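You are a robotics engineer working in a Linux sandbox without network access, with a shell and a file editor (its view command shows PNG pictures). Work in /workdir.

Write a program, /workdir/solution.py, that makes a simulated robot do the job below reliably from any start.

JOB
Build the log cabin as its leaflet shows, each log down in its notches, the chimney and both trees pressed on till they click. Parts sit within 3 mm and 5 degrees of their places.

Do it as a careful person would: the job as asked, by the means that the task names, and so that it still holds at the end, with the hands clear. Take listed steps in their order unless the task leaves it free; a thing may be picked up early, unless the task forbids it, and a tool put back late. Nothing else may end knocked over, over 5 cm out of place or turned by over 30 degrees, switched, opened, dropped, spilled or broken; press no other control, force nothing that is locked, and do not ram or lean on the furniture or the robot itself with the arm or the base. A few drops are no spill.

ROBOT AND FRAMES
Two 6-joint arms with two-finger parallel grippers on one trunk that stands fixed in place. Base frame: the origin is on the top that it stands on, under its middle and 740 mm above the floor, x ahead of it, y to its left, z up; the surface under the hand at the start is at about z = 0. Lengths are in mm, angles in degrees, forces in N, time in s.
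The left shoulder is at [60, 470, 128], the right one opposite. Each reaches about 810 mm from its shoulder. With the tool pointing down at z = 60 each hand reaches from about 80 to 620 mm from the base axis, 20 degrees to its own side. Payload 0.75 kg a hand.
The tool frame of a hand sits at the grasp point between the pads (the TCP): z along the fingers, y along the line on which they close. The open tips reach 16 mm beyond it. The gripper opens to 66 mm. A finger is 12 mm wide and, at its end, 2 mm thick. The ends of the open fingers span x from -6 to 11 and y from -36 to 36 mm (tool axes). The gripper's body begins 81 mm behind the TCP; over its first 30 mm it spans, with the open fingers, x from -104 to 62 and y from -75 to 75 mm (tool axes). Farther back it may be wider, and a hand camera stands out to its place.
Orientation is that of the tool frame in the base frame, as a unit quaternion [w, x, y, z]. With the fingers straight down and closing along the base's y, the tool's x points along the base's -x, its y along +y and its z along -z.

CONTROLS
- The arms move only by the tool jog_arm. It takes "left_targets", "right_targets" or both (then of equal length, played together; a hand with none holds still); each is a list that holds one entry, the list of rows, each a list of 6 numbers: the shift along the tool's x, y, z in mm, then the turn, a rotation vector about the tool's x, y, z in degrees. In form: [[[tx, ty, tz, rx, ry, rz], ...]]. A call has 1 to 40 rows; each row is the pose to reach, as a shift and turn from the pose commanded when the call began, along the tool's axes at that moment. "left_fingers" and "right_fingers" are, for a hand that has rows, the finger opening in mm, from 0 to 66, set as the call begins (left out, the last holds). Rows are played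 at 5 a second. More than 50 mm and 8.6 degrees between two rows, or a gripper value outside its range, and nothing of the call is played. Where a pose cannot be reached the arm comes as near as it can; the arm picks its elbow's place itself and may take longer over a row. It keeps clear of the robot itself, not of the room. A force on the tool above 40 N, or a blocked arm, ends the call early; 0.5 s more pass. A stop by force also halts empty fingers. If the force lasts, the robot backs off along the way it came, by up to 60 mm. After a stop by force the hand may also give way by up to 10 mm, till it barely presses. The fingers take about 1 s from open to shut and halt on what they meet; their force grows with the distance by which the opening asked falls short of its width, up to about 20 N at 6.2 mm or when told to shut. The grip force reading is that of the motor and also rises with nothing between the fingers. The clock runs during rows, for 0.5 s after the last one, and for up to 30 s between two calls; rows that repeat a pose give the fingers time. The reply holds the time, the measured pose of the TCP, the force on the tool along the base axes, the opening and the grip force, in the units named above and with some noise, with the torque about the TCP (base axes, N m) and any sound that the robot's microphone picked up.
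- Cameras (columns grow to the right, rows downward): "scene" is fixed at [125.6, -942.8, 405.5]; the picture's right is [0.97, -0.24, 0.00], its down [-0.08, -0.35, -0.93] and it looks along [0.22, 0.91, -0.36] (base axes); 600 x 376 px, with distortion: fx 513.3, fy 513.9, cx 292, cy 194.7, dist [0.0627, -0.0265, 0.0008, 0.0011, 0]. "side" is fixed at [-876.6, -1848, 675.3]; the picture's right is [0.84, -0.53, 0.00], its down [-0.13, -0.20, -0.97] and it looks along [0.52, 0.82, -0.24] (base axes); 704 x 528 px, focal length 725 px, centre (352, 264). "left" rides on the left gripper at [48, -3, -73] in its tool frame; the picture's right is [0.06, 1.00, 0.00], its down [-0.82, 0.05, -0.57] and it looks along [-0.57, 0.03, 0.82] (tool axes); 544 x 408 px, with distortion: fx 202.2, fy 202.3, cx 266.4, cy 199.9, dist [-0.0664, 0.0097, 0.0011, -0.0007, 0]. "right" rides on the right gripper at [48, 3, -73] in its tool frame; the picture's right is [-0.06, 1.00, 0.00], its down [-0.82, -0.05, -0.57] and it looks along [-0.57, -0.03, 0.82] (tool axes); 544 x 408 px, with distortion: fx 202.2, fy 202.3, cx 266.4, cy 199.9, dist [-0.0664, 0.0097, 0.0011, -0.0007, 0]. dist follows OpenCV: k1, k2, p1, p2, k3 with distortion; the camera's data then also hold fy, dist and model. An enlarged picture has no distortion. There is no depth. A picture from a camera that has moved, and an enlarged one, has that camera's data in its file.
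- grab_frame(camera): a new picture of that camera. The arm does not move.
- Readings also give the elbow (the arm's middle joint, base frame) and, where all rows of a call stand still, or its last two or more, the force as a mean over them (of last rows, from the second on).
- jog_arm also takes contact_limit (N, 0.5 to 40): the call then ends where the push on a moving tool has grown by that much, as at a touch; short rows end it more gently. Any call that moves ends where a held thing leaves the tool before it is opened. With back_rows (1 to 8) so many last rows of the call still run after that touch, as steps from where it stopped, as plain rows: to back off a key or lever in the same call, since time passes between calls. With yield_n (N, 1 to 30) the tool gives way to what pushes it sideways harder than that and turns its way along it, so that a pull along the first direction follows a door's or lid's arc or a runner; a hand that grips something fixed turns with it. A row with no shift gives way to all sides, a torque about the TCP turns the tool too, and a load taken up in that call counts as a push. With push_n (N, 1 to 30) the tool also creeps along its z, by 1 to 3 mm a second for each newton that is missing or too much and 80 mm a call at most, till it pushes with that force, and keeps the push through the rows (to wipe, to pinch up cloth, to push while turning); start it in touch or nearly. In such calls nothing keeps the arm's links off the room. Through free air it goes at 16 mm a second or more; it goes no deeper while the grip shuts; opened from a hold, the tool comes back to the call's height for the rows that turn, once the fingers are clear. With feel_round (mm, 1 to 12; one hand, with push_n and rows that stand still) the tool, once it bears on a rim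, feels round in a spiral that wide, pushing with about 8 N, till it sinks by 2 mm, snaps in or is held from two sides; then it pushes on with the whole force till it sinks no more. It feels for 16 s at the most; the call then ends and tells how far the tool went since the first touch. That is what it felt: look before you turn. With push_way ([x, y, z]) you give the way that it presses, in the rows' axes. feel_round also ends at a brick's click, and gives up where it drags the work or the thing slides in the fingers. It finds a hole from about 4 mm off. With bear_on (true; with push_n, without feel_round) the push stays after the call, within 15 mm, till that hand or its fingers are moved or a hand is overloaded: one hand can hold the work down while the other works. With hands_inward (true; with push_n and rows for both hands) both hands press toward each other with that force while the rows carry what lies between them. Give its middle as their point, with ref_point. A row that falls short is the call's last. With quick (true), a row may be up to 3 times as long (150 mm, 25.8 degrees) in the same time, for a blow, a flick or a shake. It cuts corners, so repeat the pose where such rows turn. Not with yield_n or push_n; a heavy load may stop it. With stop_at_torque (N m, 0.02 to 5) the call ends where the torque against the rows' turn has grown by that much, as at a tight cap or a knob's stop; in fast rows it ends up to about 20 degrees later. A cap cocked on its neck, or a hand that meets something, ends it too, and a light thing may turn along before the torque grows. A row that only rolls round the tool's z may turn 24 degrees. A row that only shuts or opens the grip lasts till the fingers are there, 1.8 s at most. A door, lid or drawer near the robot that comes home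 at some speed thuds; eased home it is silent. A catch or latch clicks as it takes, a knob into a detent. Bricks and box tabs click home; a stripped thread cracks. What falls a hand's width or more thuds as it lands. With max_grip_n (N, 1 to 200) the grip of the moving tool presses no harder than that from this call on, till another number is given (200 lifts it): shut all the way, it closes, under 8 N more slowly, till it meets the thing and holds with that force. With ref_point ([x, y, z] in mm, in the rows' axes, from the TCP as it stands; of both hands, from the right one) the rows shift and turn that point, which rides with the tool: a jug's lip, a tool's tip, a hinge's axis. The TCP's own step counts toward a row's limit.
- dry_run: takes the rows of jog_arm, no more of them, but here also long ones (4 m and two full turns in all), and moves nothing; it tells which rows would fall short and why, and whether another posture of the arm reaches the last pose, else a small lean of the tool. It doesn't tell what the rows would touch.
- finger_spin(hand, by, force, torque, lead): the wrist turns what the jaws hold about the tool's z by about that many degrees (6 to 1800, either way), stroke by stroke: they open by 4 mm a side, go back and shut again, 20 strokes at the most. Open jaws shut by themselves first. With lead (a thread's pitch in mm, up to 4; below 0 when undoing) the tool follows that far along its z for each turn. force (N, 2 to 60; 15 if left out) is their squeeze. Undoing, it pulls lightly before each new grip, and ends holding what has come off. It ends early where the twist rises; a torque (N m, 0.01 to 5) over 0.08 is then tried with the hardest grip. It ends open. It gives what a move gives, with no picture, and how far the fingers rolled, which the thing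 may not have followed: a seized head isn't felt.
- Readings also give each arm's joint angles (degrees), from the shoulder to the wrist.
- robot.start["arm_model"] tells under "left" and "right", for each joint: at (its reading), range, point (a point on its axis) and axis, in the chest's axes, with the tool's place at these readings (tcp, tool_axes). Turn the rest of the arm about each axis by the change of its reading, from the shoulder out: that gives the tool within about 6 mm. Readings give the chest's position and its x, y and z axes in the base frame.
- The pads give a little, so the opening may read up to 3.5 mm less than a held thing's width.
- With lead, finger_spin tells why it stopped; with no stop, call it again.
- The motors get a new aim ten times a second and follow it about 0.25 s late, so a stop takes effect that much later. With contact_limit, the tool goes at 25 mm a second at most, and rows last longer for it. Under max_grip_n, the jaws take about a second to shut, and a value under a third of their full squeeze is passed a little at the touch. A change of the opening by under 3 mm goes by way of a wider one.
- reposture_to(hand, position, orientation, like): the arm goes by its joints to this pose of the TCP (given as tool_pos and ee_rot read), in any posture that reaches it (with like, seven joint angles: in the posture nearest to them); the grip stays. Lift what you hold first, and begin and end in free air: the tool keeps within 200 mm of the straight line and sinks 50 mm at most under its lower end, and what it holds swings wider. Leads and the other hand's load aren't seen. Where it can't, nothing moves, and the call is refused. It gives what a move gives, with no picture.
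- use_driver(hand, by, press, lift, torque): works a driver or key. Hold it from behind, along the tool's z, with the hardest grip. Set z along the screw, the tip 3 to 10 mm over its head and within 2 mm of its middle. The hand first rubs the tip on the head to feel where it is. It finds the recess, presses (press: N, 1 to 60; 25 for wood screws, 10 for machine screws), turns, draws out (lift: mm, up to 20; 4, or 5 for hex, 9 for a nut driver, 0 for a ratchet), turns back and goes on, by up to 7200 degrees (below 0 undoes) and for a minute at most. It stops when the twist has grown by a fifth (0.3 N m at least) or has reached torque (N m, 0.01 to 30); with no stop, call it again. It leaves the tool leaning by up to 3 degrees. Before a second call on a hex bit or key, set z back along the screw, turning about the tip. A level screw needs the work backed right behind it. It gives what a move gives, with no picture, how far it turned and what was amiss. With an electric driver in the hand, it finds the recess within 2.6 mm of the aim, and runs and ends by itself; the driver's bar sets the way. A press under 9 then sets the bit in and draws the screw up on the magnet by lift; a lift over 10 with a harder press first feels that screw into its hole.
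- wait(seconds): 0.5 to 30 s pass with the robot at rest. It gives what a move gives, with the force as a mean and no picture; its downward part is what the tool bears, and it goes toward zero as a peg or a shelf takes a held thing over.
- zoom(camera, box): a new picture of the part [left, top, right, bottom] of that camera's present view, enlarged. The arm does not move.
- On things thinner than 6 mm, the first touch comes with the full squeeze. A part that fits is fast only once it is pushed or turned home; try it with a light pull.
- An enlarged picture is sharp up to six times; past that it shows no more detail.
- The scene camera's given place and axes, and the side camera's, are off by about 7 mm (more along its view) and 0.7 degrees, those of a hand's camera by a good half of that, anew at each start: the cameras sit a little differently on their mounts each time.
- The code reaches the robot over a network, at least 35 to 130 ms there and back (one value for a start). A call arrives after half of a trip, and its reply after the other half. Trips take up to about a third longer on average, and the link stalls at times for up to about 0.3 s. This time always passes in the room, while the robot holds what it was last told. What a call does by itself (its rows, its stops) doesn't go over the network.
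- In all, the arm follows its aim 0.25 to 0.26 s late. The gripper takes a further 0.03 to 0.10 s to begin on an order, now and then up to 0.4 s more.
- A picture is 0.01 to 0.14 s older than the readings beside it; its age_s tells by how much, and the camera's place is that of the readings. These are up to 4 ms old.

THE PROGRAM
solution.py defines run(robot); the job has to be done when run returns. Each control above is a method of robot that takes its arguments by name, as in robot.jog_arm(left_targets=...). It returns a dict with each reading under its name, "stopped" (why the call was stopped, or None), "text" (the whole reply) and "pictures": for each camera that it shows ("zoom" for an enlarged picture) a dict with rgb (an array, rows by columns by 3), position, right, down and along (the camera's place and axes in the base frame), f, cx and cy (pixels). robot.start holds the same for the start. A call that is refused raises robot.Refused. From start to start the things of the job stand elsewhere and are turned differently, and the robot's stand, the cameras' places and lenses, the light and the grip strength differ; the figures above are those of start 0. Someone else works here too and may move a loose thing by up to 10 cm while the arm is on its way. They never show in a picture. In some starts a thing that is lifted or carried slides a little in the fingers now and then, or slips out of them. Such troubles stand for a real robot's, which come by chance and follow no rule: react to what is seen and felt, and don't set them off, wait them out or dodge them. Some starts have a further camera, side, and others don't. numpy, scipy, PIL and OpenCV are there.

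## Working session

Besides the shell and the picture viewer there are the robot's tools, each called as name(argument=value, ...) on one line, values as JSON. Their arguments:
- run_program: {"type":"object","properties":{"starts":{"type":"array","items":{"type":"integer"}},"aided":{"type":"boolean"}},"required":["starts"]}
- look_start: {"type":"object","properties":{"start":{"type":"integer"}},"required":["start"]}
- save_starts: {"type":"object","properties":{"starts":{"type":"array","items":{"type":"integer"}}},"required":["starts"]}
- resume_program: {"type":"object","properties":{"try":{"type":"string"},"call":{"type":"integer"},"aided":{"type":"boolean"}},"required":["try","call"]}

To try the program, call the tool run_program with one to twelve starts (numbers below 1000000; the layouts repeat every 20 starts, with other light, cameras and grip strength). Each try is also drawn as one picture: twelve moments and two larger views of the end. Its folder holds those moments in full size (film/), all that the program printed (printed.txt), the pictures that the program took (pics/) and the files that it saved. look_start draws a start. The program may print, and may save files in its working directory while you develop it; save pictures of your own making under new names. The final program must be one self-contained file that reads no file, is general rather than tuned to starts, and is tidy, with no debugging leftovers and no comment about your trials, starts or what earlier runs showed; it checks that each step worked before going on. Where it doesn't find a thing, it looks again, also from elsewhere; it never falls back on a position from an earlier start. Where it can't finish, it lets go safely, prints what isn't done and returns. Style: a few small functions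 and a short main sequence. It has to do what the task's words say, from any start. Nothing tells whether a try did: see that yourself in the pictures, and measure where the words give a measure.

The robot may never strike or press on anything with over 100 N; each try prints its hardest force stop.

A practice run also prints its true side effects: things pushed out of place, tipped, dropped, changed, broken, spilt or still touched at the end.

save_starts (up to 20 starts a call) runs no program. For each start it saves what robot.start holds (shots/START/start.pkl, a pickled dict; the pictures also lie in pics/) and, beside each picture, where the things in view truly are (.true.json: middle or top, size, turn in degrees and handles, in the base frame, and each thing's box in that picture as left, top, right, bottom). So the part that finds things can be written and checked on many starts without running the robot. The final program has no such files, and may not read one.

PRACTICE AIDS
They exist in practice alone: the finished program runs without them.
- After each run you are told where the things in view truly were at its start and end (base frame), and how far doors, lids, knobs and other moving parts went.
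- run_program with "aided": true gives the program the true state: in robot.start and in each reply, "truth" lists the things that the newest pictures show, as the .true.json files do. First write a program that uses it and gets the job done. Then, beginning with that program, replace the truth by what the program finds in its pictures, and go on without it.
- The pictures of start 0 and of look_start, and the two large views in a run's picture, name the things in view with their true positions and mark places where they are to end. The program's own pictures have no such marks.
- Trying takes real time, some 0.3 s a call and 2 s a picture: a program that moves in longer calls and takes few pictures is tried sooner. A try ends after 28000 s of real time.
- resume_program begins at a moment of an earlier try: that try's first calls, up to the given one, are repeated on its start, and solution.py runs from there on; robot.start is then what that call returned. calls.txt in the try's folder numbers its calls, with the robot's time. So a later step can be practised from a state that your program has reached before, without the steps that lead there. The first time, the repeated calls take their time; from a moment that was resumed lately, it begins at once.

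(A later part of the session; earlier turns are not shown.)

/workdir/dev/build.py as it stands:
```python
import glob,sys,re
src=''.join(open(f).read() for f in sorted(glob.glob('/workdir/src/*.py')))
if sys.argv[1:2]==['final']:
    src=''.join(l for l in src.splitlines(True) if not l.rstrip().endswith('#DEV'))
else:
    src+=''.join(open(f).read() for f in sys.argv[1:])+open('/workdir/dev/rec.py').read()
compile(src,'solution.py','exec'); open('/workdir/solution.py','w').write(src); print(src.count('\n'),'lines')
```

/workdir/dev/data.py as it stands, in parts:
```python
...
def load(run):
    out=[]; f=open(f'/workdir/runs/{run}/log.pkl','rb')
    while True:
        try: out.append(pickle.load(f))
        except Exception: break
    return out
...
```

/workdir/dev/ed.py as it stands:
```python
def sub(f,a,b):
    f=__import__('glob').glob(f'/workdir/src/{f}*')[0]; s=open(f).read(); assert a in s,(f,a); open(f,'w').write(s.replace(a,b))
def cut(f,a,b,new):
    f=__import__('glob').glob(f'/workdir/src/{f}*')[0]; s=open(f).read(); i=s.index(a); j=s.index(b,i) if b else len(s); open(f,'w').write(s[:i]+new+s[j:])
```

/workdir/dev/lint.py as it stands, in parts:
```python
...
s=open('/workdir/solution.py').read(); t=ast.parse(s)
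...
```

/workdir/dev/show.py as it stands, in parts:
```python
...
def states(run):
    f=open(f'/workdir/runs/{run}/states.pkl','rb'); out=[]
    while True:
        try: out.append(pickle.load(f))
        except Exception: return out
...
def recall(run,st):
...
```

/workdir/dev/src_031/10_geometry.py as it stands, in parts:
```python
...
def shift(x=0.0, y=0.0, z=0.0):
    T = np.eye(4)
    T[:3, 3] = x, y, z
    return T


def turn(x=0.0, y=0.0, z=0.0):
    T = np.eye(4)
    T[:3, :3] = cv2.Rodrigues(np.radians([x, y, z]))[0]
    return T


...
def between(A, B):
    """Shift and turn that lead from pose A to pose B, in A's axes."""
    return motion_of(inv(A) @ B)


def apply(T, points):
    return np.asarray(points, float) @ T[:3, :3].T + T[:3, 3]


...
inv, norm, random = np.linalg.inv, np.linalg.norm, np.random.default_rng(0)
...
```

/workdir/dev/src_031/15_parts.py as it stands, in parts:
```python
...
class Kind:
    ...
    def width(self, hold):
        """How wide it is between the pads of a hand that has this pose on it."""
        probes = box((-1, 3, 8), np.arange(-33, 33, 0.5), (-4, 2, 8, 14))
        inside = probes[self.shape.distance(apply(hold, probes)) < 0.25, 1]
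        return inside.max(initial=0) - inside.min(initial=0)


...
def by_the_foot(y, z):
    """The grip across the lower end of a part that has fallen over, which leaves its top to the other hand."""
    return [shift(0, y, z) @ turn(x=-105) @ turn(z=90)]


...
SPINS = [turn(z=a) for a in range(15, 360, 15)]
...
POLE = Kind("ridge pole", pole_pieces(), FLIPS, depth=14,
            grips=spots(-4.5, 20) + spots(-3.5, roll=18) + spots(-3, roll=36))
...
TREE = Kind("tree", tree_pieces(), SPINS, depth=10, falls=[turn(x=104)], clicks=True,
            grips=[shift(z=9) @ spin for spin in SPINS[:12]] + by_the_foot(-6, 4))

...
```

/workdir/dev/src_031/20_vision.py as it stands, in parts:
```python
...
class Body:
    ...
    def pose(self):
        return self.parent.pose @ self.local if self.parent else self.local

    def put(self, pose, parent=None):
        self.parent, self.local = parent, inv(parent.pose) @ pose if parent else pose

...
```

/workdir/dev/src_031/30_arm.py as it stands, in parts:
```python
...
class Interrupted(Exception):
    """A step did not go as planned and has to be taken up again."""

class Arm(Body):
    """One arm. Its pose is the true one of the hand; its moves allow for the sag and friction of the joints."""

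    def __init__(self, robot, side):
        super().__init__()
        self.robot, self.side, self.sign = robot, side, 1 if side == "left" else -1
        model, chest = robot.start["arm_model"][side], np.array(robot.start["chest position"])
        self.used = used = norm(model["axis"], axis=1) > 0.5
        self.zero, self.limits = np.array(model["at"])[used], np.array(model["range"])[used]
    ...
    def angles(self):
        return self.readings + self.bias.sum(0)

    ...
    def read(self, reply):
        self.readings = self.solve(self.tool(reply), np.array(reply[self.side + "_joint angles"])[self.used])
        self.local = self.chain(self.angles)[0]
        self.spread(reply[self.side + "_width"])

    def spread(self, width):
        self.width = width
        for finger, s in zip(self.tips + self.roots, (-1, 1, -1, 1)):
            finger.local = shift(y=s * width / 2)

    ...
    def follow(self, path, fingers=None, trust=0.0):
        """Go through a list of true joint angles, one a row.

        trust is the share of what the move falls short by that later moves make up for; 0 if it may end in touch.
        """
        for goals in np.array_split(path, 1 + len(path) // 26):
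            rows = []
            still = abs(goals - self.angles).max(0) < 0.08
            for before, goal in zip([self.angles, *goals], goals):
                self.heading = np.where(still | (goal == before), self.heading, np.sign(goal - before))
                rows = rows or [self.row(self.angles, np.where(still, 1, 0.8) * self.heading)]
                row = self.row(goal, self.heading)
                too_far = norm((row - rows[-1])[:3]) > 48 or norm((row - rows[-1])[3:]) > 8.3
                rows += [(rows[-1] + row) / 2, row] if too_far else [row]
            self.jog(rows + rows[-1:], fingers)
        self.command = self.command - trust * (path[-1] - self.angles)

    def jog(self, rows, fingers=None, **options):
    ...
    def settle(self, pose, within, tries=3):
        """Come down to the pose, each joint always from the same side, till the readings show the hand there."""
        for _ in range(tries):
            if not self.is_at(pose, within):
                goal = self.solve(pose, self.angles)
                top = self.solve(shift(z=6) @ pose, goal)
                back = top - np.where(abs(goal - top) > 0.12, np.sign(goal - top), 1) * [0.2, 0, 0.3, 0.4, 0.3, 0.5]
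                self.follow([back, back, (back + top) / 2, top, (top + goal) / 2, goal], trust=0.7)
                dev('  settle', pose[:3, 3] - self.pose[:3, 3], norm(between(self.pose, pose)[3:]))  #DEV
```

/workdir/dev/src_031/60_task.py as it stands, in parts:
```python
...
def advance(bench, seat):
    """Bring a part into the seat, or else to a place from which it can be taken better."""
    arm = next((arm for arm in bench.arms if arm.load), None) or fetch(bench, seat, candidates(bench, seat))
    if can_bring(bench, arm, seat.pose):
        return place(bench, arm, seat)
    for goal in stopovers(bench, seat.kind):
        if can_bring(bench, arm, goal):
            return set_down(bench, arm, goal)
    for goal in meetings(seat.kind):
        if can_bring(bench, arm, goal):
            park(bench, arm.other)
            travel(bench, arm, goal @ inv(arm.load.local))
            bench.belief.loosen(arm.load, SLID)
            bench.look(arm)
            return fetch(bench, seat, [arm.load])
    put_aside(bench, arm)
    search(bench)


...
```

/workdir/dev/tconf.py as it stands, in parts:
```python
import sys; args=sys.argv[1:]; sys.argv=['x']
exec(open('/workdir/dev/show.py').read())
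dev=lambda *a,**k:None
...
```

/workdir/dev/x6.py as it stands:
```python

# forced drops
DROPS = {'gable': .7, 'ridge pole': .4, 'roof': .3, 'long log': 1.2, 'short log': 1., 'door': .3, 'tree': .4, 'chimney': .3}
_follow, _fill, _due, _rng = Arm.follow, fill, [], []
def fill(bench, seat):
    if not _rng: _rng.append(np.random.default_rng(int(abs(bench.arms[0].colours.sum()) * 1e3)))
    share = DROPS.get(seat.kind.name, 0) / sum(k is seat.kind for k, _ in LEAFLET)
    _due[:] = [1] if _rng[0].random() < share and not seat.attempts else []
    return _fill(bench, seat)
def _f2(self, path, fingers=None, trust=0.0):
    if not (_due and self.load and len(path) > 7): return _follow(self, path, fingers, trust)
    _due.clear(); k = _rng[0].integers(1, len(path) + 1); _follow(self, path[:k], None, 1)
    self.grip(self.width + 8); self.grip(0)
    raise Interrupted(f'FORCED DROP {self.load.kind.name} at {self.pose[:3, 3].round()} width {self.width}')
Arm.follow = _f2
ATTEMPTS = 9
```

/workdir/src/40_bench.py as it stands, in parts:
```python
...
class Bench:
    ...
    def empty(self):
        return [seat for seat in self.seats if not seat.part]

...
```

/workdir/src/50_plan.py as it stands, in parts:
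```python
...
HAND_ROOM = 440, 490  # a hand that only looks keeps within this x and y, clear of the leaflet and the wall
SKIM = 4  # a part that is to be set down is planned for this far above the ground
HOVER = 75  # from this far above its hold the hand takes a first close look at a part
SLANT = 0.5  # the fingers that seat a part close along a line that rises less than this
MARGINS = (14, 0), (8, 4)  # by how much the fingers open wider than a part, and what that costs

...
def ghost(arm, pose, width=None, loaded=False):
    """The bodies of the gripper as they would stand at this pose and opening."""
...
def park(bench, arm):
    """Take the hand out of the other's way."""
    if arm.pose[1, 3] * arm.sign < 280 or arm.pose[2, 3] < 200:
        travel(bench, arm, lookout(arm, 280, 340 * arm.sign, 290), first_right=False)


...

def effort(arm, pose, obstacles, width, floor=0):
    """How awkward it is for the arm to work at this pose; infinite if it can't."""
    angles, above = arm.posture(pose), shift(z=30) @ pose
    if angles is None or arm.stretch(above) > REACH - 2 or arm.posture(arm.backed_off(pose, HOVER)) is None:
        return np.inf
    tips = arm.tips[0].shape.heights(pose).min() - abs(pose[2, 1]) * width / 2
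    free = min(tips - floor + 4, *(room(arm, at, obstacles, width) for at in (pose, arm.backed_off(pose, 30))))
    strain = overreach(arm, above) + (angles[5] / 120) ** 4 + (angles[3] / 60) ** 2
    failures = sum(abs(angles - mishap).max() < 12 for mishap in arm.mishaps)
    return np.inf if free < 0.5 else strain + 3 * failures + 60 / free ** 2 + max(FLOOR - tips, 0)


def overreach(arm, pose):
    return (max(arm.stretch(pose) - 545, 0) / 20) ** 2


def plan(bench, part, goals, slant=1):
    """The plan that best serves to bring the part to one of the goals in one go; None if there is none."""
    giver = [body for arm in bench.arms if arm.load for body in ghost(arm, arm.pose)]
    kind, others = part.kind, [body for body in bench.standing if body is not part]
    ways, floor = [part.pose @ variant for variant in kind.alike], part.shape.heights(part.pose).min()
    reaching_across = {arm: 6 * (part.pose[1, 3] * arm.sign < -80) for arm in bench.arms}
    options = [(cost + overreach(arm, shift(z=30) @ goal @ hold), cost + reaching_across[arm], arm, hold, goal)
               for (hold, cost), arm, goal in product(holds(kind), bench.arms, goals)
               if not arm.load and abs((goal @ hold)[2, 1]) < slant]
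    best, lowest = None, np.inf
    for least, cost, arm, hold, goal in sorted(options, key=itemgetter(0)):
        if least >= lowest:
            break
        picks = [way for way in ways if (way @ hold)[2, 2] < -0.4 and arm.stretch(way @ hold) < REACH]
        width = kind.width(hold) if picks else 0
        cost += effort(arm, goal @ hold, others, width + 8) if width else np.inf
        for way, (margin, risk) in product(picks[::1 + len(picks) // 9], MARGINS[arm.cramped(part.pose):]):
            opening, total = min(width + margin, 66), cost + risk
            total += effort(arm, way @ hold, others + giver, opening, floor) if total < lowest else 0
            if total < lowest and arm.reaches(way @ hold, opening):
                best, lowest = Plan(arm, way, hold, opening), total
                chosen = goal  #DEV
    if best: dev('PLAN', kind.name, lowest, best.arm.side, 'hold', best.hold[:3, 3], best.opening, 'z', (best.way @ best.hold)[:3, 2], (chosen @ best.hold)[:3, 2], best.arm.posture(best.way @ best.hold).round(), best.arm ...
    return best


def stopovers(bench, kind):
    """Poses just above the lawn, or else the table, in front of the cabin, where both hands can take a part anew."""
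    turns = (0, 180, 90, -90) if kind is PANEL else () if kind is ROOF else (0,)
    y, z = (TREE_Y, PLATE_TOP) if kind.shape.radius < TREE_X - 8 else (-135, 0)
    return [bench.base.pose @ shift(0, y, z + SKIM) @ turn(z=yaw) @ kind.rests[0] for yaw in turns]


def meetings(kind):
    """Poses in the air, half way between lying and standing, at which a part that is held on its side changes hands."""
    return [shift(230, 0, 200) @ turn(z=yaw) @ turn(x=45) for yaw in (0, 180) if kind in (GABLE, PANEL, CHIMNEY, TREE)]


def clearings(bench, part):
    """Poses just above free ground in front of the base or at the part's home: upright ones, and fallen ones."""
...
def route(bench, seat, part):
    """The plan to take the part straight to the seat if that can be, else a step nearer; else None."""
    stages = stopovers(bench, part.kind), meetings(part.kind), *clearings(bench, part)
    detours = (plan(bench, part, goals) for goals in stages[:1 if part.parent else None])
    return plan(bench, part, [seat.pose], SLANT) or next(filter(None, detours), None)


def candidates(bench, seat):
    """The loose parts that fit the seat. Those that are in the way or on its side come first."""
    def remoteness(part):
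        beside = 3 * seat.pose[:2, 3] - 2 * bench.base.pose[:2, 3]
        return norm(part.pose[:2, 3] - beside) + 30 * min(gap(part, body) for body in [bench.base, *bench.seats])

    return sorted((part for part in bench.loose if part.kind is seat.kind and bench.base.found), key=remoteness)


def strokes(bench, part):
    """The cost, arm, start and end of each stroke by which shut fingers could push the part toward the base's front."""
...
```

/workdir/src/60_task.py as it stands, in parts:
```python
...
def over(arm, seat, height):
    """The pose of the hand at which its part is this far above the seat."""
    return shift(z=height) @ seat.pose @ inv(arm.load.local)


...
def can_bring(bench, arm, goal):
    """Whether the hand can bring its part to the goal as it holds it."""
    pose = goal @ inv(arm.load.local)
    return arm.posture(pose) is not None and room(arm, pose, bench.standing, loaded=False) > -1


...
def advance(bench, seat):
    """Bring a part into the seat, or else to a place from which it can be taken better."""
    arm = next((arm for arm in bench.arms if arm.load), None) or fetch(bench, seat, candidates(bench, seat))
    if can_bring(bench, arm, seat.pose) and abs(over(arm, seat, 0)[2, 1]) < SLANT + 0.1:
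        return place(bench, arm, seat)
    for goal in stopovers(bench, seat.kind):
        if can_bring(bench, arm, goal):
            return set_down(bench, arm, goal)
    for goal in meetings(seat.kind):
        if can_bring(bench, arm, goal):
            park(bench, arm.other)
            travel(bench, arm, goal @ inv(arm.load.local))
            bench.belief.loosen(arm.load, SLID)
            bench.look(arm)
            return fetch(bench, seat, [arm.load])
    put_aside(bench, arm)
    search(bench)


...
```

View /tmp/m.png

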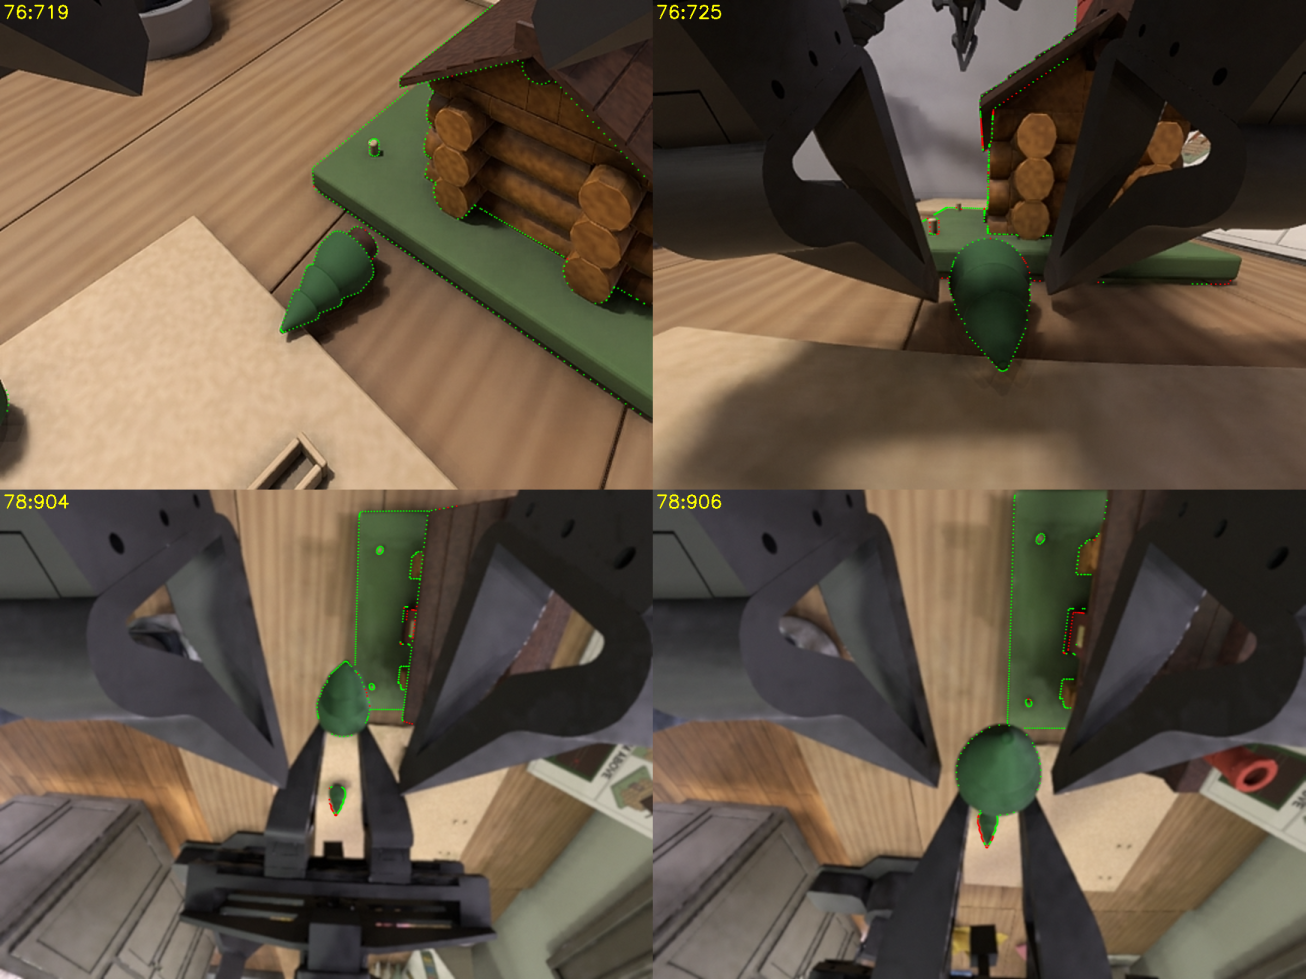

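```bash
cd /workdir; cat > /tmp/e.py <<'EOF'
exec(open('/workdir/dev/ed.py').read())
sub('50','''def plan(bench, part, goals, slant=1):
    """The plan that best serves to bring the part to one of the goals in one go; None if there is none."""
    giver = [body for arm in bench.arms if arm.load for body in ghost(arm, arm.pose)]''',
'''def plan(bench, part, goals, to_hand_over=False):
    """The plan that best serves to bring the part to one of the goals in one go; None if there is none."""
    giver = [body for arm, width in product(bench.arms, (None, 36)) if arm.load for body in ghost(arm, arm.pose, width)]''')
sub('50','''               if not arm.load and abs((goal @ hold)[2, 1]) < slant]''','''               if not arm.load and (leaves_top_free(hold) or not to_hand_over)]''')
cut('50','    stages = stopovers','def candidates','''    stages = [([seat.pose], False), (stopovers(bench, part.kind), False)]
    if not part.parent:
        stages += [(meetings(part.kind), True), *((goals, False) for goals in clearings(bench, part))]
    return next(filter(None, (plan(bench, part, *stage) for stage in stages)), None)


''')
sub('50','''SLANT = 0.5  # the fingers that seat a part close along a line that rises less than this
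''','')
sub('50','''def effort(''','''def leaves_top_free(hold):
    return hold[2, 2] > -0.3


def effort(''')
sub('60','''    if can_bring(bench, arm, seat.pose) and abs(over(arm, seat, 0)[2, 1]) < SLANT + 0.1:''','''    if can_bring(bench, arm, seat.pose):''')
sub('60','''        if can_bring(bench, arm, goal):
            park(''','''        if can_bring(bench, arm, goal) and leaves_top_free(inv(arm.load.local)):
            park(''')
sub('15','''shift(z=9) @ spin for spin in SPINS[:12]] + by_the_foot(-6, 4))''','''shift(z=9) @ spin for spin in SPINS[:12]] + by_the_foot(-6, 2))''')
# leaflet
sub('50','''    strain = overreach(arm, above) + (angles[5] / 120) ** 4 + (angles[3] / 60) ** 2
''','''    strain = overreach(arm, above) + (angles[5] / 120) ** 4 + (angles[3] / 60) ** 2 + into_leaflet(arm, pose)
''')
sub('50','''def plan(bench''','''def into_leaflet(arm, pose):
    """How far the hand would reach into the leaflet, were that to lean back from just behind the fingers."""
    x, y, z = apply(pose, arm.palm.shape.corners).T
    return np.max(x - z / 3 - max(pose[0, 3] + 8, LEAFLET_FOOT), where=abs(y) < 330, initial=0)


def plan(bench''')
sub('50','''SKIM = 4''','''LEAFLET_FOOT = 520  # the leaflet stands somewhere beyond this x
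SKIM = 4''')
# rows
cut('30','''            rows = []
            still''','''        self.command = self.command - trust''','''            rows, still = [], abs(goals - self.angles).max(0) < 0.08
            for before, goal in zip([self.angles, *goals], goals):
                self.heading = np.where(still | (goal == before), self.heading, np.sign(goal - before))
                rows = rows or [self.row(self.angles, np.where(still, 1, 0.8) * self.heading)]
                rows.append(self.row(goal, self.heading))
            self.jog(in_short_steps(rows + rows[-1:]), fingers)
''')
sub('30','''class Arm(Body):''','''def in_short_steps(rows):
    """The rows, with more put in where a step would be longer than the robot takes."""
    steps = [np.zeros(6)]
    for row in rows:
        length = max(norm((row - steps[-1]).reshape(2, 3), axis=1) / (48, 8.3))
        steps.extend(np.linspace(steps[-1], row, 2 + int(length))[1:])
    return steps[1:]


class Arm(Body):''')
sub('30','''norm(between(self.pose, pose)[3:]))  #DEV
''','''norm(between(self.pose, pose)[3:]))  #DEV
                if self.pose[2, 3] > pose[2, 3] + 12:
                    raise Interrupted("something holds the hand up")
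''')
EOF
python3 /tmp/e.py; cat dev/tfall.py; grep -h "  settle" runs/02[5-9]*/dev.txt runs/03*/dev.txt | sed -E 's/.*\[(.*)\].*/\1/' | awk '{print $3}' | sort -g | awk '{a[NR]=$1} END{for(i=1;i<=12;i++) printf "%s ",a[i]; print "...",a[NR-1],a[NR], NR}'
```

```text
# offline planner test for fallen parts: tfall.py KIND shots... [gap] [v]
exec(open('/workdir/dev/lib.py').read())
_dev=dev
def dev(*a,**k):
    if 'v' in sys.argv and a[0]!='travel': _dev(*a)
def follow(self,path,fingers=None,trust=0):
    self.readings=path[-1]-self.bias.sum(0); self.local=self.chain(self.angles)[0]
    if fingers: self.spread(fingers)
Arm.follow=follow
kind=globals()[sys.argv[1]]; rng=np.random.default_rng(1)
for s in [int(x) for x in sys.argv[2:] if x.isdigit()]:
  for which in [i for i,(k,_) in enumerate(LEAFLET) if k is kind][-1:]:
    b=true_bench(s); b.seats[-3].parent=next(p for p in b.parts if p.kind is ROOF)
    for a in b.arms: a.reaches=lambda pose,w,a=a: norm(pose[:2,3]-a.points[0,:2])>125+w/2
    for seat in b.seats[:which+1]:
        part=min((p for p in b.loose if p.kind is seat.kind),key=lambda p:norm(p.pose[:2,3]-3*seat.pose[:2,3]+2*b.base.pose[:2,3]))
        if seat is not b.seats[which]: part.put(seat.pose,b.base); seat.part=part
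    P=part.pose; out=[]; part.home=shift(*P[:2,3],9)@turn(z=yaw_of(P))
    for trial in range(4 if 'front' in sys.argv else 6):
        while True:
            yaw=rng.uniform(0,360) if kind.clicks else yaw_of(P)+180*(trial%2)+rng.normal()*30
            rests=kind.rests[:5] if 'log' in kind.name or kind in(POLE,ROOF) else kind.rests[1:]
            rest=rests[rng.integers(len(rests))]@kind.nearly[trial//2%len(kind.nearly)]
            part.put(shift(*(P[:2,3]+rng.uniform(.0,.5)*(seat.pose[:2,3]-P[:2,3])+rng.normal(size=2)*15),9)@turn(z=yaw)@rest)
            if 'gap' in sys.argv:
                sg=-np.sign(P[1,3]); g=rng.uniform(0,5); x=rng.uniform(-70,70); yaw=90*(kind.shape.radius>64 and not kind.clicks)+180*(trial%2)+rng.normal()*4
                for d in range(110,220):
                    part.put(b.base.pose@shift(sg*d,x,0)@turn(z=yaw)@rest)
                    if gap(part,b.base)>g: break
            if 'front' in sys.argv: part.put(b.base.pose@shift(0,-138,0)@turn(z=rng.normal()*10)@kind.rests[1+trial%4])
            if all(gap(part,p)>0 for p in b.standing if p is not part): break
        log=[]; t=time.time(); dev("AT",part.pose[:3,3],"top",part.pose[:3,2],"gap",min(gap(part,p) for p in b.standing if p is not part))
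        for a in b.arms: follow(a,[a.posture(lookout(a,280,340*a.sign,290))],66)
        for step in range(7):
          try:
            best=route(b,seat,part)
            if not best:
                c,arm,A,E=min(strokes(b,part),key=itemgetter(0),default=(np.inf,0,0,0))
                if c==np.inf: print('   ',(inv(b.base.pose)@part.pose)[:3].round(2).tolist(),[(p.kind.name,round(gap(p,part))) for p in b.standing if gap(p,part)<20 and p is not part],{tuple((E-A)[:2,3].round().tolist()) for _,_,A,E in strokes(b,part)})
                if c==np.inf or part.parent: raise Interrupted('no stroke')
                d=E[:3,3]-A[:3,3]; part.put(shift(*d*.92)@part.pose); log.append(f'{arm.side[0]}:push{d[:2].round()}'); continue
            arm,way,hold,op=best; travel(b,arm,arm.backed_off(way@hold,HOVER),op); arm.move(way@hold)
            giv=arm.other.load
            if giv: arm.other.load=None; arm.other.spread(66); arm.other.rise(HOVER)
            arm.load,part.parent,part.local=part,arm,inv(hold); arm.spread(kind.width(hold)); giv or arm.rise(25); log.append(arm.side[0]+':')
            name,g=[(name,g) for name,G in (('seat',[seat.pose]),('stop',stopovers(b,kind)),('meet',meetings(kind)),*zip(('home','clear'),clearings(b,part))) for g in G if can_bring(b,arm,g)][0]
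            log[-1]+=name; park(b,arm.other); travel(b,arm,arm.raised(shift(z=30*(name!='meet'))@g@hold,0))
            if name=='seat': break
            if name!='meet': arm.load=None; part.put(shift(z=-4)@g); arm.rise(50)
          except Interrupted as e:
            log.append('FAIL '+str(e)[:12]); import traceback
            if 'way' in str(e):
                tb=e.__traceback__
                while tb.tb_next: tb=tb.tb_next
                L=tb.tb_frame.f_locals; print('   ',L['arm'].side,L['start'][:3,3],L['start'][:3,2],L['pose'][:3,3],L['wanted'],[round(room(L['arm'],L['arm'].chain(a)[0],L['obstacles'],L['width'])) for a in L['way']])
            break
        for a in b.arms: a.load=None
        out.append('>'.join(log)+f'({time.time()-t:.0f})')
    print(kind.name,s,*out,flush=True)
-27.9 -19.9 -14.2 -13.2 -12.3 -11.2 -9.81 -8.73 -8 -7.76 -7.18 -6.72 ... 7.2 8.07 4577
```

```bash
cd /workdir; sed -i "s/for g in G if can_bring(b,arm,g)\]/for g in G if can_bring(b,arm,g) and (name!='meet' or leaves_top_free(hold))]/" dev/tfall.py; export OMP_NUM_THREADS=1; ( (timeout 270 python3 dev/tfall.py TREE 0 16 18;  timeout 280 python3 dev/tfall.py TREE 16 3 gap) > /tmp/r0.txt 2>&1 & (timeout 180 python3 dev/tfall.py CHIMNEY 0 16; timeout 180 python3 dev/tfall.py GABLE 0 16; timeout 180 python3 dev/tfall.py PANEL 0 16) > /tmp/r1.txt 2>&1; wait); cat /tmp/r0.txt /tmp/r1.txt | cut -c1-420
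```

```text
tree 0 r:meet>l:seat(22) r:meet>l:seat(17) r:meet>l:seat(17) r:meet>l:seat(15) r:meet>l:seat(14) r:meet>l:seat(15)
tree 16 r:meet>l:seat(9) r:meet>l:seat(14) r:meet>l:seat(20) r:meet>l:seat(12) r:meet>l:seat(15) r:meet>l:seat(10)
tree 18 r:meet>l:seat(13) r:meet>l:seat(12) r:meet>l:seat(10) r:meet>l:seat(12) r:meet>l:seat(10) r:meet>l:seat(11)
tree 16 r:meet>l:seat(19) r:meet>l:seat(14) r:meet>l:seat(16) r:meet>l:seat(12) r:meet>l:seat(18) r:meet>l:seat(13)
tree 3 r:meet>l:seat(19) r:meet>l:seat(11) r:meet>l:seat(13) r:meet>l:seat(9) r:meet>l:seat(13) r:meet>l:seat(9)
chimney 0 r:meet>l:seat(32) r:meet>l:seat(21) r:seat(6) r:meet>l:seat(34) r:seat(6) r:seat(6)
chimney 16 r:seat(5) r:seat(6) r:push[53. 28.]>r:meet>l:seat(21) r:seat(8) r:meet>l:seat(6) r:seat(6)
gable 0 r:meet>l:seat(2) r:meet>l:seat(2) r:meet>l:seat(2) r:meet>l:seat(2) r:meet>l:seat(2) r:meet>l:seat(2)
gable 16 r:meet>l:seat(2) r:meet>l:seat(2) r:meet>l:seat(2) r:meet>l:seat(2) r:meet>l:seat(2) r:meet>l:seat(3)
door 0 r:stop>l:seat(3) r:clear>r:stop>l:seat(7) r:clear>r:stop>l:seat(5) r:stop>l:seat(2) r:stop>l:seat(3) r:seat(1)
door 16 r:seat(2) r:clear>r:stop>l:seat(7) r:seat(1) r:stop>l:seat(3) r:stop>l:seat(3) r:clear>r:stop>l:seat(8)
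```

```bash
cd /workdir; cat > /tmp/t.py <<'EOF'
import sys; sys.argv=['x']
exec(open('/workdir/dev/show.py').read())
for run,n in (('032_start76',719),('032_start80',824),('031_start68',9999)):
    st=[s for s in states(run) if s['n']<=n][-1]; b,views,part=recall(run,st)
    for a in b.arms: a.reaches=lambda pose,w,a=a: norm(pose[:2,3]-a.points[0,:2])>125+w/2
    if part is None:
        part=next(p for p in b.parts if p.kind is POLE); part.put(shift(592,-254,7)@turn(z=-90)); part.found=True
    part.home=shift(200,-250,9); seat=b.empty[0]; t=time.time()
    best=route(b,seat,part); print(time.time()-t)
    if not best: print(min(strokes(b,part),key=itemgetter(0))[0]); continue
    arm,way,hold,op=best; arm.load,part.parent,part.local=part,arm,inv(hold); arm.spread(part.kind.width(hold))
    print([name for name,G in (('seat',[seat.pose]),('stop',stopovers(b,part.kind)),('meet',meetings(part.kind)),*zip(('home','clear'),clearings(b,part))) for g in G if can_bring(b,arm,g)],leaves_top_free(hold))
EOF
OMP_NUM_THREADS=1 python3 /tmp/t.py; python3 dev/build.py final; python3 dev/lint.py; sed -i 's/^ATTEMPTS = 9/ATTEMPTS = 10/' dev/x6.py;  python3 dev/build.py dev/x6.py
```

```text
PLAN tree 36.99 right hold [-.00 10.8 -2.3] 32.00 z [.09 .24 -.97] [.00 .50 -.87] [57 19 106 5 40 -34] [65 8 89 15 56 149]
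6.906811475753784
['meet', 'clear'] True
PLAN ridge pole 32.07 left hold [-4.24 -3.68 11.3] 22.00 z [.35 -.18 -.92] [.28 -.21 -.94] [45 54 46 -8 58 135] [60 18 85 -9 58 145]
1.1080143451690674
['seat'] False
PLAN ridge pole 33.15 right hold [-1 -4.23 13] 28.00 z [.29 .34 -.89] [.32 .32 -.89] [18 36 81 21 42 -89] [61 33 63 -8 59 -25]
0.8378117084503174
['seat', 'stop', 'home'] False
1733 lines
unused run
long fn __init__ 25
long fn refine 27
unused BOARD
[]
[]
190 functions
1819 lines
```

run_program(starts=[74,76,81,82,83,84], aided=true)

```text
start 74: the program ran to its end; ended at 652 s after 314 calls; force stops 0; side effects: none; picture: runs/033_start74/film.png
truly, at the start (base frame, mm): cabin base middle [365.0, 38.0, 15.0], turned -86.0 degrees; long log middle [225.0, 300.0, 21.0], turned -87.0 degrees; long log middle [278.0, 303.0, 21.0], turned -87.0 degrees; short log middle [217.0, 480.0, 21.0], turned -87.0 degrees; short log middle [270.0, 482.0, 21.0], turned -87.0 degrees; long log middle [331.0, 305.0, 21.0], turned -87.0 degrees; long log middle [384.0, 307.0, 21.0], turned -87.0 degrees; short log middle [323.0, 485.0, 21.0], turned -87.0 degrees; short log middle [376.0, 487.0, 21.0], turned -87.0 degrees; long log middle [437.0, 310.0, 21.0], turned -87.0 degrees; long log middle [490.0, 312.0, 21.0], turned -87.0 degrees; gable middle [437.0, 490.0, 37.0], turned -87.0 degrees; gable middle [470.0, -243.0, 37.0], turned -104.0 degrees; ridge pole middle [430.0, -409.0, 16.0], turned -104.0 degrees; cabin door panel middle [339.0, -191.0, 35.0], turned -104.0 degrees; cabin roof middle [310.0, -375.0, 46.0], turned -104.0 degrees
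truly, at the end (base frame, mm): cabin base middle [365.0, 38.0, 15.0], turned -86.0 degrees; long log middle [225.0, 300.0, 21.0], turned -87.0 degrees; long log middle [222.0, 27.0, 11.0], turned -86.0 degrees; short log middle [217.0, 480.0, 21.0], turned -87.0 degrees; short log middle [270.0, 482.0, 21.0], turned -87.0 degrees; long log middle [331.0, 305.0, 21.0], turned -87.0 degrees; long log middle [384.0, 307.0, 21.0], turned -87.0 degrees; short log middle [323.0, 485.0, 21.0], turned -87.0 degrees; short log middle [376.0, 487.0, 21.0], turned -87.0 degrees; long log middle [437.0, 310.0, 21.0], turned -87.0 degrees; long log middle [422.0, 43.0, 30.0], turned -86.0 degrees; gable middle [437.0, 490.0, 37.0], turned -87.0 degrees; gable middle [470.0, -243.0, 37.0], turned -104.0 degrees; ridge pole middle [430.0, -409.0, 16.0], turned -104.0 degrees; cabin door panel middle [339.0, -191.0, 35.0], turned -104.0 degrees; cabin roof middle [310.0, -375.0, 46.0], turned -104.0 degrees
The step with a long log is taken up again: FORCED DROP long log at [362. 117.  88.] width 0.0
Not done: long log, short log, short log, long log, long log, short log, short log, long log, long log, gable, gable, ridge pole, door, roof, chimney, tree, tree

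start 76: the program ran to its end; ended at 682 s after 694 calls; force stops 0; side effects: none; picture: runs/033_start76/film.png
truly, at the start (base frame, mm): cabin base middle [349.0, 35.0, 15.0], turned -95.0 degrees; long log middle [198.0, 302.0, 21.0], turned -96.0 degrees; long log middle [251.0, 297.0, 21.0], turned -96.0 degrees; short log middle [216.0, 481.0, 21.0], turned -96.0 degrees; short log middle [269.0, 476.0, 21.0], turned -96.0 degrees; long log middle [304.0, 292.0, 21.0], turned -96.0 degrees; long log middle [356.0, 286.0, 21.0], turned -96.0 degrees; short log middle [322.0, 471.0, 21.0], turned -96.0 degrees; short log middle [375.0, 465.0, 21.0], turned -96.0 degrees; long log middle [409.0, 281.0, 21.0], turned -96.0 degrees; long log middle [462.0, 276.0, 21.0], turned -96.0 degrees; gable middle [435.0, 459.0, 37.0], turned -96.0 degrees; gable middle [468.0, -238.0, 37.0], turned -99.0 degrees; ridge pole middle [442.0, -406.0, 16.0], turned -99.0 degrees; cabin door panel middle [332.0, -198.0, 35.0], turned -99.0 degrees; cabin roof middle [320.0, -383.0, 46.0], turned -99.0 degrees
truly, at the end (base frame, mm): cabin base middle [349.0, 35.0, 15.0], turned -95.0 degrees; long log middle [198.0, 302.0, 21.0], turned -96.0 degrees; long log middle [332.0, 35.0, 54.0], turned -95.0 degrees; short log middle [149.0, 488.0, 11.0], turned -93.0 degrees; short log middle [374.0, 92.0, 66.0], turned 175.0 degrees; long log middle [332.0, 35.0, 30.0], turned -95.0 degrees; long log middle [306.0, 362.0, 21.0], turned -98.0 degrees; short log middle [363.0, -27.0, 42.0], turned 175.0 degrees; short log middle [375.0, 92.0, 42.0], turned 175.0 degrees; long log middle [407.0, 29.0, 54.0], turned -95.0 degrees; long log middle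 [406.0, 29.0, 30.0], turned -95.0 degrees; gable middle [435.0, 459.0, 37.0], turned -96.0 degrees; gable middle [468.0, -238.0, 37.0], turned -99.0 degrees; ridge pole middle [442.0, -406.0, 16.0], turned -99.0 degrees; cabin door panel middle [332.0, -198.0, 35.0], turned -99.0 degrees; cabin roof middle [320.0, -383.0, 46.0], turned -99.0 degrees
The step with a long log is taken up again: the long log is not where it was
The step with a short log is taken up again: FORCED DROP short log at [210. 470.  89.] width 0.0
The step with a short log is taken up again: the arm fell short
The step with a short log is taken up again: the arm fell short
The step with a short log is taken up again: the arm fell short
The step with a short log is taken up again: the arm fell short
The step with a short log is taken up again: the arm fell short
The step with a short log is taken up again: the arm fell short
The step with a short log is taken up again: the arm fell short
The step with a short log is taken up again: the arm fell short
The step with a short log is taken up again: the arm fell short
Not done: short log, long log, long log, gable, gable, ridge pole, door, roof, chimney, tree, tree

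start 81: the program ran to its end; ended at 1840 s after 1216 calls; force stops 0; side effects: none; picture: runs/033_start81/film.png
truly, at the start (base frame, mm): cabin base middle [287.0, 36.0, 15.0], turned -97.0 degrees; long log middle [209.0, 280.0, 21.0], turned -87.0 degrees; long log middle [262.0, 283.0, 21.0], turned -87.0 degrees; short log middle [199.0, 459.0, 21.0], turned -87.0 degrees; short log middle [252.0, 463.0, 21.0], turned -87.0 degrees; long log middle [315.0, 286.0, 21.0], turned -87.0 degrees; long log middle [368.0, 289.0, 21.0], turned -87.0 degrees; short log middle [304.0, 466.0, 21.0], turned -87.0 degrees; short log middle [357.0, 469.0, 21.0], turned -87.0 degrees; long log middle [421.0, 292.0, 21.0], turned -87.0 degrees; long log middle [474.0, 295.0, 21.0], turned -87.0 degrees; gable middle [418.0, 472.0, 37.0], turned -87.0 degrees; gable middle [453.0, -233.0, 37.0], turned -94.0 degrees; ridge pole middle [440.0, -403.0, 16.0], turned -94.0 degrees; cabin door panel middle [315.0, -203.0, 35.0], turned -94.0 degrees; cabin roof middle [316.0, -388.0, 46.0], turned -94.0 degrees
truly, at the end (base frame, mm): cabin base middle [287.0, 36.0, 15.0], turned -97.0 degrees; long log middle [270.0, 39.0, 30.0], turned -96.0 degrees; long log middle [270.0, 38.0, 53.0], turned 83.0 degrees; short log middle [300.0, -25.0, 65.0], turned -7.0 degrees; short log middle [314.0, 93.0, 65.0], turned -7.0 degrees; long log middle [271.0, 38.0, 77.0], turned -97.0 degrees; long log middle [345.0, 30.0, 77.0], turned -97.0 degrees; short log middle [300.0, -26.0, 42.0], turned -7.0 degrees; short log middle [313.0, 93.0, 42.0], turned -7.0 degrees; long log middle [344.0, 30.0, 30.0], turned -97.0 degrees; long log middle [343.0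, 29.0, 53.0], turned -97.0 degrees; gable middle [315.0, 93.0, 105.0], turned -7.0 degrees; gable middle [301.0, -26.0, 105.0], turned 173.0 degrees; ridge pole middle [307.0, 34.0, 126.0], turned -97.0 degrees; cabin door panel middle [249.0, 41.0, 44.0], turned 83.0 degrees; cabin roof middle [308.0, 33.0, 127.0], turned -97.0 degrees
The step with a long log is taken up again: FORCED DROP long log at [428. 226.  78.] width 0.0
The step with a long log is taken up again: FORCED DROP long log at [289. 208. 104.] width 0.1
The step with a long log is taken up again: FORCED DROP long log at [381. 254. 140.] width 0.0
The step with a long log is taken up again: stopped in row 10 (left hand): the held thing left the tool; the commanded pose is now the measured one
The step with a gable is taken up again: FORCED DROP gable at [331. -48. 149.] width 16.4
The step with a gable is taken up again: the gable is not where it was
The step with a chimney is taken up again: FORCED DROP chimney at [308. -26. 214.] width 0.1
The step with a chimney is taken up again: no chimney is to be seen
The step with a chimney is taken up again: no chimney is to be seen
The step with a chimney is taken up again: no chimney is to be seen
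The step with a chimney is taken up again: no chimney is to be seen
The step with a chimney is taken up again: no chimney is to be seen
The step with a chimney is taken up again: no chimney is to be seen
The step with a chimney is taken up again: no chimney is to be seen
The step with a chimney is taken up again: no chimney is to be seen
The step with a chimney is taken up again: no chimney is to be seen
Not done: chimney, tree, tree

start 82: the program ran to its end; ended at 1816 s after 992 calls; force stops 0; side effects: none; picture: runs/033_start82/film.png
truly, at the start (base frame, mm): cabin base middle [304.0, 33.0, 15.0], turned -88.0 degrees; long log middle [216.0, 276.0, 21.0], turned -94.0 degrees; long log middle [269.0, 272.0, 21.0], turned -94.0 degrees; short log middle [228.0, 456.0, 21.0], turned -94.0 degrees; short log middle [281.0, 452.0, 21.0], turned -94.0 degrees; long log middle [322.0, 269.0, 21.0], turned -94.0 degrees; long log middle [374.0, 265.0, 21.0], turned -94.0 degrees; short log middle [334.0, 448.0, 21.0], turned -94.0 degrees; short log middle [387.0, 444.0, 21.0], turned -94.0 degrees; long log middle [427.0, 261.0, 21.0], turned -94.0 degrees; long log middle [480.0, 257.0, 21.0], turned -94.0 degrees; gable middle [448.0, 440.0, 37.0], turned -94.0 degrees; gable middle [488.0, -213.0, 37.0], turned -91.0 degrees; ridge pole middle [484.0, -383.0, 16.0], turned -91.0 degrees; cabin door panel middle [349.0, -190.0, 35.0], turned -91.0 degrees; cabin roof middle [360.0, -375.0, 46.0], turned -91.0 degrees
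truly, at the end (base frame, mm): cabin base middle [304.0, 33.0, 15.0], turned -88.0 degrees; long log middle [285.0, 32.0, 53.0], turned -88.0 degrees; long log middle [286.0, 32.0, 30.0], turned -87.0 degrees; short log middle [326.0, -25.0, 65.0], turned -178.0 degrees; short log middle [321.0, 95.0, 65.0], turned 2.0 degrees; long log middle [287.0, 33.0, 77.0], turned -88.0 degrees; long log middle [361.0, 36.0, 77.0], turned -88.0 degrees; short log middle [326.0, -25.0, 42.0], turned 2.0 degrees; short log middle [321.0, 93.0, 42.0], turned 3.0 degrees; long log middle [360.0, 35.0, 53.0], turned 93.0 degrees; long log middle [360.0, 36.0, 30.0], turned -88.0 degrees; gable middle [322.0, 95.0, 105.0], turned 3.0 degrees; gable middle [326.0, -25.0, 105.0], turned -178.0 degrees; ridge pole middle [323.0, 35.0, 126.0], turned -88.0 degrees; cabin door panel middle [269.0, 31.0, 44.0], turned -88.0 degrees; cabin roof middle [324.0, 34.0, 127.0], turned -88.0 degrees
The step with a short log is taken up again: FORCED DROP short log at [405. 373.  97.] width 0.4
The step with a short log is taken up again: the short log is not where it was
The step with a long log is taken up again: the long log does not sit right
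The step with a long log is taken up again: FORCED DROP long log at [271. 141.  99.] width 0.0
The step with a short log is taken up again: FORCED DROP short log at [302. 427. 101.] width 0.0
The step with a tree is taken up again: FORCED DROP tree at [ 264. -157.  209.] width 0.0
The step with a tree is taken up again: stopped in row 6 (left hand): the held thing left the tool; the commanded pose is now the measured one
The step with a tree is taken up again: no hand could take the tree as it lay
The step with a tree is taken up again: no hand could take the tree as it lay
The step with a tree is taken up again: no hand could take the tree as it lay
The step with a tree is taken up again: no hand could take the tree as it lay
The step with a tree is taken up again: no hand could take the tree as it lay
The step with a tree is taken up again: no hand could take the tree as it lay
The step with a tree is taken up again: no hand could take the tree as it lay
The step with a tree is taken up again: no hand could take the tree as it lay
The step with a tree is taken up again: no hand could take the tree as it lay
The step with a tree is taken up again: no hand could take the tree as it lay
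Not done: tree

start 83: the program ran to its end; ended at 1130 s after 785 calls; force stops 0; side effects: none; picture: runs/033_start83/film.png
truly, at the start (base frame, mm): cabin base middle [336.0, 36.0, 15.0], turned -84.0 degrees; long log middle [230.0, 302.0, 21.0], turned -88.0 degrees; long log middle [283.0, 304.0, 21.0], turned -88.0 degrees; short log middle [225.0, 482.0, 21.0], turned -88.0 degrees; short log middle [278.0, 484.0, 21.0], turned -88.0 degrees; long log middle [336.0, 305.0, 21.0], turned -88.0 degrees; long log middle [389.0, 307.0, 21.0], turned -88.0 degrees; short log middle [331.0, 485.0, 21.0], turned -88.0 degrees; short log middle [384.0, 487.0, 21.0], turned -88.0 degrees; long log middle [442.0, 308.0, 21.0], turned -88.0 degrees; long log middle [495.0, 310.0, 21.0], turned -88.0 degrees; gable middle [445.0, 489.0, 37.0], turned -88.0 degrees; gable middle [476.0, -180.0, 37.0], turned -91.0 degrees; ridge pole middle [474.0, -350.0, 16.0], turned -91.0 degrees; cabin door panel middle [337.0, -159.0, 35.0], turned -91.0 degrees; cabin roof middle [349.0, -344.0, 46.0], turned -91.0 degrees
truly, at the end (base frame, mm): cabin base middle [336.0, 36.0, 15.0], turned -84.0 degrees; long log middle [318.0, 34.0, 53.0], turned -84.0 degrees; long log middle [319.0, 34.0, 30.0], turned -84.0 degrees; short log middle [362.0, -22.0, 65.0], turned -174.0 degrees; short log middle [362.0, -22.0, 42.0], turned -173.0 degrees; long log middle [319.0, 34.0, 77.0], turned -84.0 degrees; long log middle [394.0, 42.0, 77.0], turned -84.0 degrees; short log middle [350.0, 98.0, 65.0], turned -174.0 degrees; short log middle [350.0, 97.0, 42.0], turned -174.0 degrees; long log middle [393.0, 42.0, 53.0], turned -84.0 degrees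; long log middle [393.0, 42.0, 30.0], turned -84.0 degrees; gable middle [350.0, 99.0, 105.0], turned -174.0 degrees; gable middle [363.0, -21.0, 105.0], turned 6.0 degrees; ridge pole middle [358.0, 39.0, 126.0], turned -84.0 degrees; cabin door panel middle [298.0, 32.0, 44.0], turned -84.0 degrees; cabin roof middle [357.0, 39.0, 127.0], turned -84.0 degrees
The step with a long log is taken up again: FORCED DROP long log at [326.  31.  75.] width 0.1
The step with a short log is taken up again: FORCED DROP short log at [399. 390. 101.] width 0.0
The step with a gable is taken up again: FORCED DROP gable at [ 426. -101.  150.] width 0.2
The cabin is built.

start 84: the program ran to its end; ended at 2043 s after 1301 calls; force stops 0; side effects: none; picture: runs/033_start84/film.png
truly, at the start (base frame, mm): cabin base middle [312.0, 44.0, 15.0], turned -95.0 degrees; long log middle [212.0, 335.0, 21.0], turned -96.0 degrees; long log middle [264.0, 329.0, 21.0], turned -96.0 degrees; short log middle [230.0, 514.0, 21.0], turned -96.0 degrees; short log middle [283.0, 508.0, 21.0], turned -96.0 degrees; long log middle [317.0, 324.0, 21.0], turned -96.0 degrees; long log middle [370.0, 318.0, 21.0], turned -96.0 degrees; short log middle [336.0, 503.0, 21.0], turned -96.0 degrees; short log middle [388.0, 497.0, 21.0], turned -96.0 degrees; long log middle [422.0, 313.0, 21.0], turned -96.0 degrees; long log middle [475.0, 307.0, 21.0], turned -96.0 degrees; gable middle [449.0, 491.0, 37.0], turned -96.0 degrees; gable middle [465.0, -211.0, 37.0], turned -88.0 degrees; ridge pole middle [470.0, -381.0, 16.0], turned -88.0 degrees; cabin door panel middle [325.0, -195.0, 35.0], turned -88.0 degrees; cabin roof middle [345.0, -380.0, 46.0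], turned -88.0 degrees
truly, at the end (base frame, mm): cabin base middle [312.0, 44.0, 15.0], turned -95.0 degrees; long log middle [295.0, 45.0, 77.0], turned -95.0 degrees; long log middle [295.0, 46.0, 30.0], turned -95.0 degrees; short log middle [328.0, -17.0, 65.0], turned 175.0 degrees; short log middle [337.0, 103.0, 65.0], turned -6.0 degrees; long log middle [294.0, 46.0, 53.0], turned -94.0 degrees; long log middle [369.0, 38.0, 77.0], turned -95.0 degrees; short log middle [327.0, -18.0, 42.0], turned 175.0 degrees; short log middle [337.0, 102.0, 42.0], turned -4.0 degrees; long log middle [369.0, 40.0, 53.0], turned -94.0 degrees; long log middle [369.0, 39.0, 30.0], turned -95.0 degrees; gable middle [338.0, 101.0, 105.0], turned 175.0 degrees; gable middle [327.0, -17.0, 105.0], turned 175.0 degrees; ridge pole middle [333.0, 42.0, 126.0], turned -95.0 degrees; cabin door panel middle [274.0, 48.0, 44.0], turned -95.0 degrees; cabin roof middle [332.0, 42.0, 127.0], turned -95.0 degrees
The step with a door is taken up again: FORCED DROP door at [272.  51.  89.] width 0.0
The step with a roof is taken up again: FORCED DROP roof at [332.  49. 219.] width 0.0
The step with a roof is taken up again: no roof is to be seen
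The step with a roof is taken up again: no roof is to be seen
The step with a roof is taken up again: no roof is to be seen
The step with a roof is taken up again: no roof is to be seen
The step with a roof is taken up again: no roof is to be seen
The step with a roof is taken up again: no roof is to be seen
The cabin is built.
```

```bash
cd /workdir; for f in runs/02[3-9]*/dev.txt runs/03*/dev.txt; do grep -E "INTERRUPTED|PLAN|PLACED|DOWN" $f | awk -v r=${f:5:11} '/PLAN/{if(s)print s; s=""} /PLAN .* log .*hold \[[^ ]* -?(8\.5|4\.[5-9]|5\.)/{s=r" "$1" "$4" y="$10" "} s&&/DOWN/{s=s"D"} s&&/PLACED/{print s" PLACED",$6,$7,$8,$9; s=""} s&&/INTERR/{print s,$4,$5,$6,$7,$8,$9,$10; s=""}'; done | cut -c1-110
```

```text
023_start59 139 long y=5.62 D PLACED [-.18 -.27 -.01 .50
023_start70 1058 short y=-5.3  the short log has moved  
025_start70 250 short y=8.56 D PLACED [-.27 .08 .06 -.28
025_start70 303 short y=-8.57 
025_start70 515 short y=4.82 D PLACED [.45 -.17 .57 -.13
025_start71 129 short y=-5.57 D PLACED [-.69 -.42 -.10 -.66
025_start71 391 short y=4.82  FORCED DROP short log at [305. 109.
025_start72 263 long y=5.3 D PLACED [-.49 -1.29 .67 -.85
025_start72 359 short y=-8.57  the short log is not where it
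025_start72 375 short y=-8.56  stopped in row 4 (left hand): the
025_start72 446 short y=-8.56 
028_start49 103 long y=4.82 D PLACED [.42 -.05 .11 .03
028_start49 242 long y=-4.63 D PLACED [-.74 -.27 -.02 .35
030_start61 331 long y=-8.56 D PLACED [.87 .57 -.09 .19
031_start62 401 long y=-8.57 DDDD the long log did not go down
031_start63 239 long y=-5.57 D PLACED [1.01 .76 .15 -.01
031_start65 295 long y=-8.57 D PLACED [.58 .26 .17 .17
031_start66 540 short y=4.82 D PLACED [.75 -.68 1.25 -.43
031_start67 355 long y=-8.56 D PLACED [-.24 -.87 .81 .07
031_start67 597 long y=-8.57  FORCED DROP long log at [274. 68.
031_start68 205 short y=4.82 D PLACED [.13 -.66 .38 -.35
032_start75 295 short y=-8.56 
032_start75 610 long y=-4.82 D PLACED [-.73 .37 1.11 -.08
032_start76 292 short y=-8.56 
032_start80 387 short y=-8.57 
032_start80 633 long y=-4.63 DD PLACED [.33 -.70 1.43 .66
033_start81 249 long y=-8.57 D PLACED [.41 .46 .67 .29
033_start82 274 long y=-4.82 DDD PLACED [.86 -3 1.79 -.29
033_start83 325 short y=8.57 D PLACED [.22 -.18 .36 .17
033_start83 417 long y=-8.57 D PLACED [.44 .15 .37 .39
```

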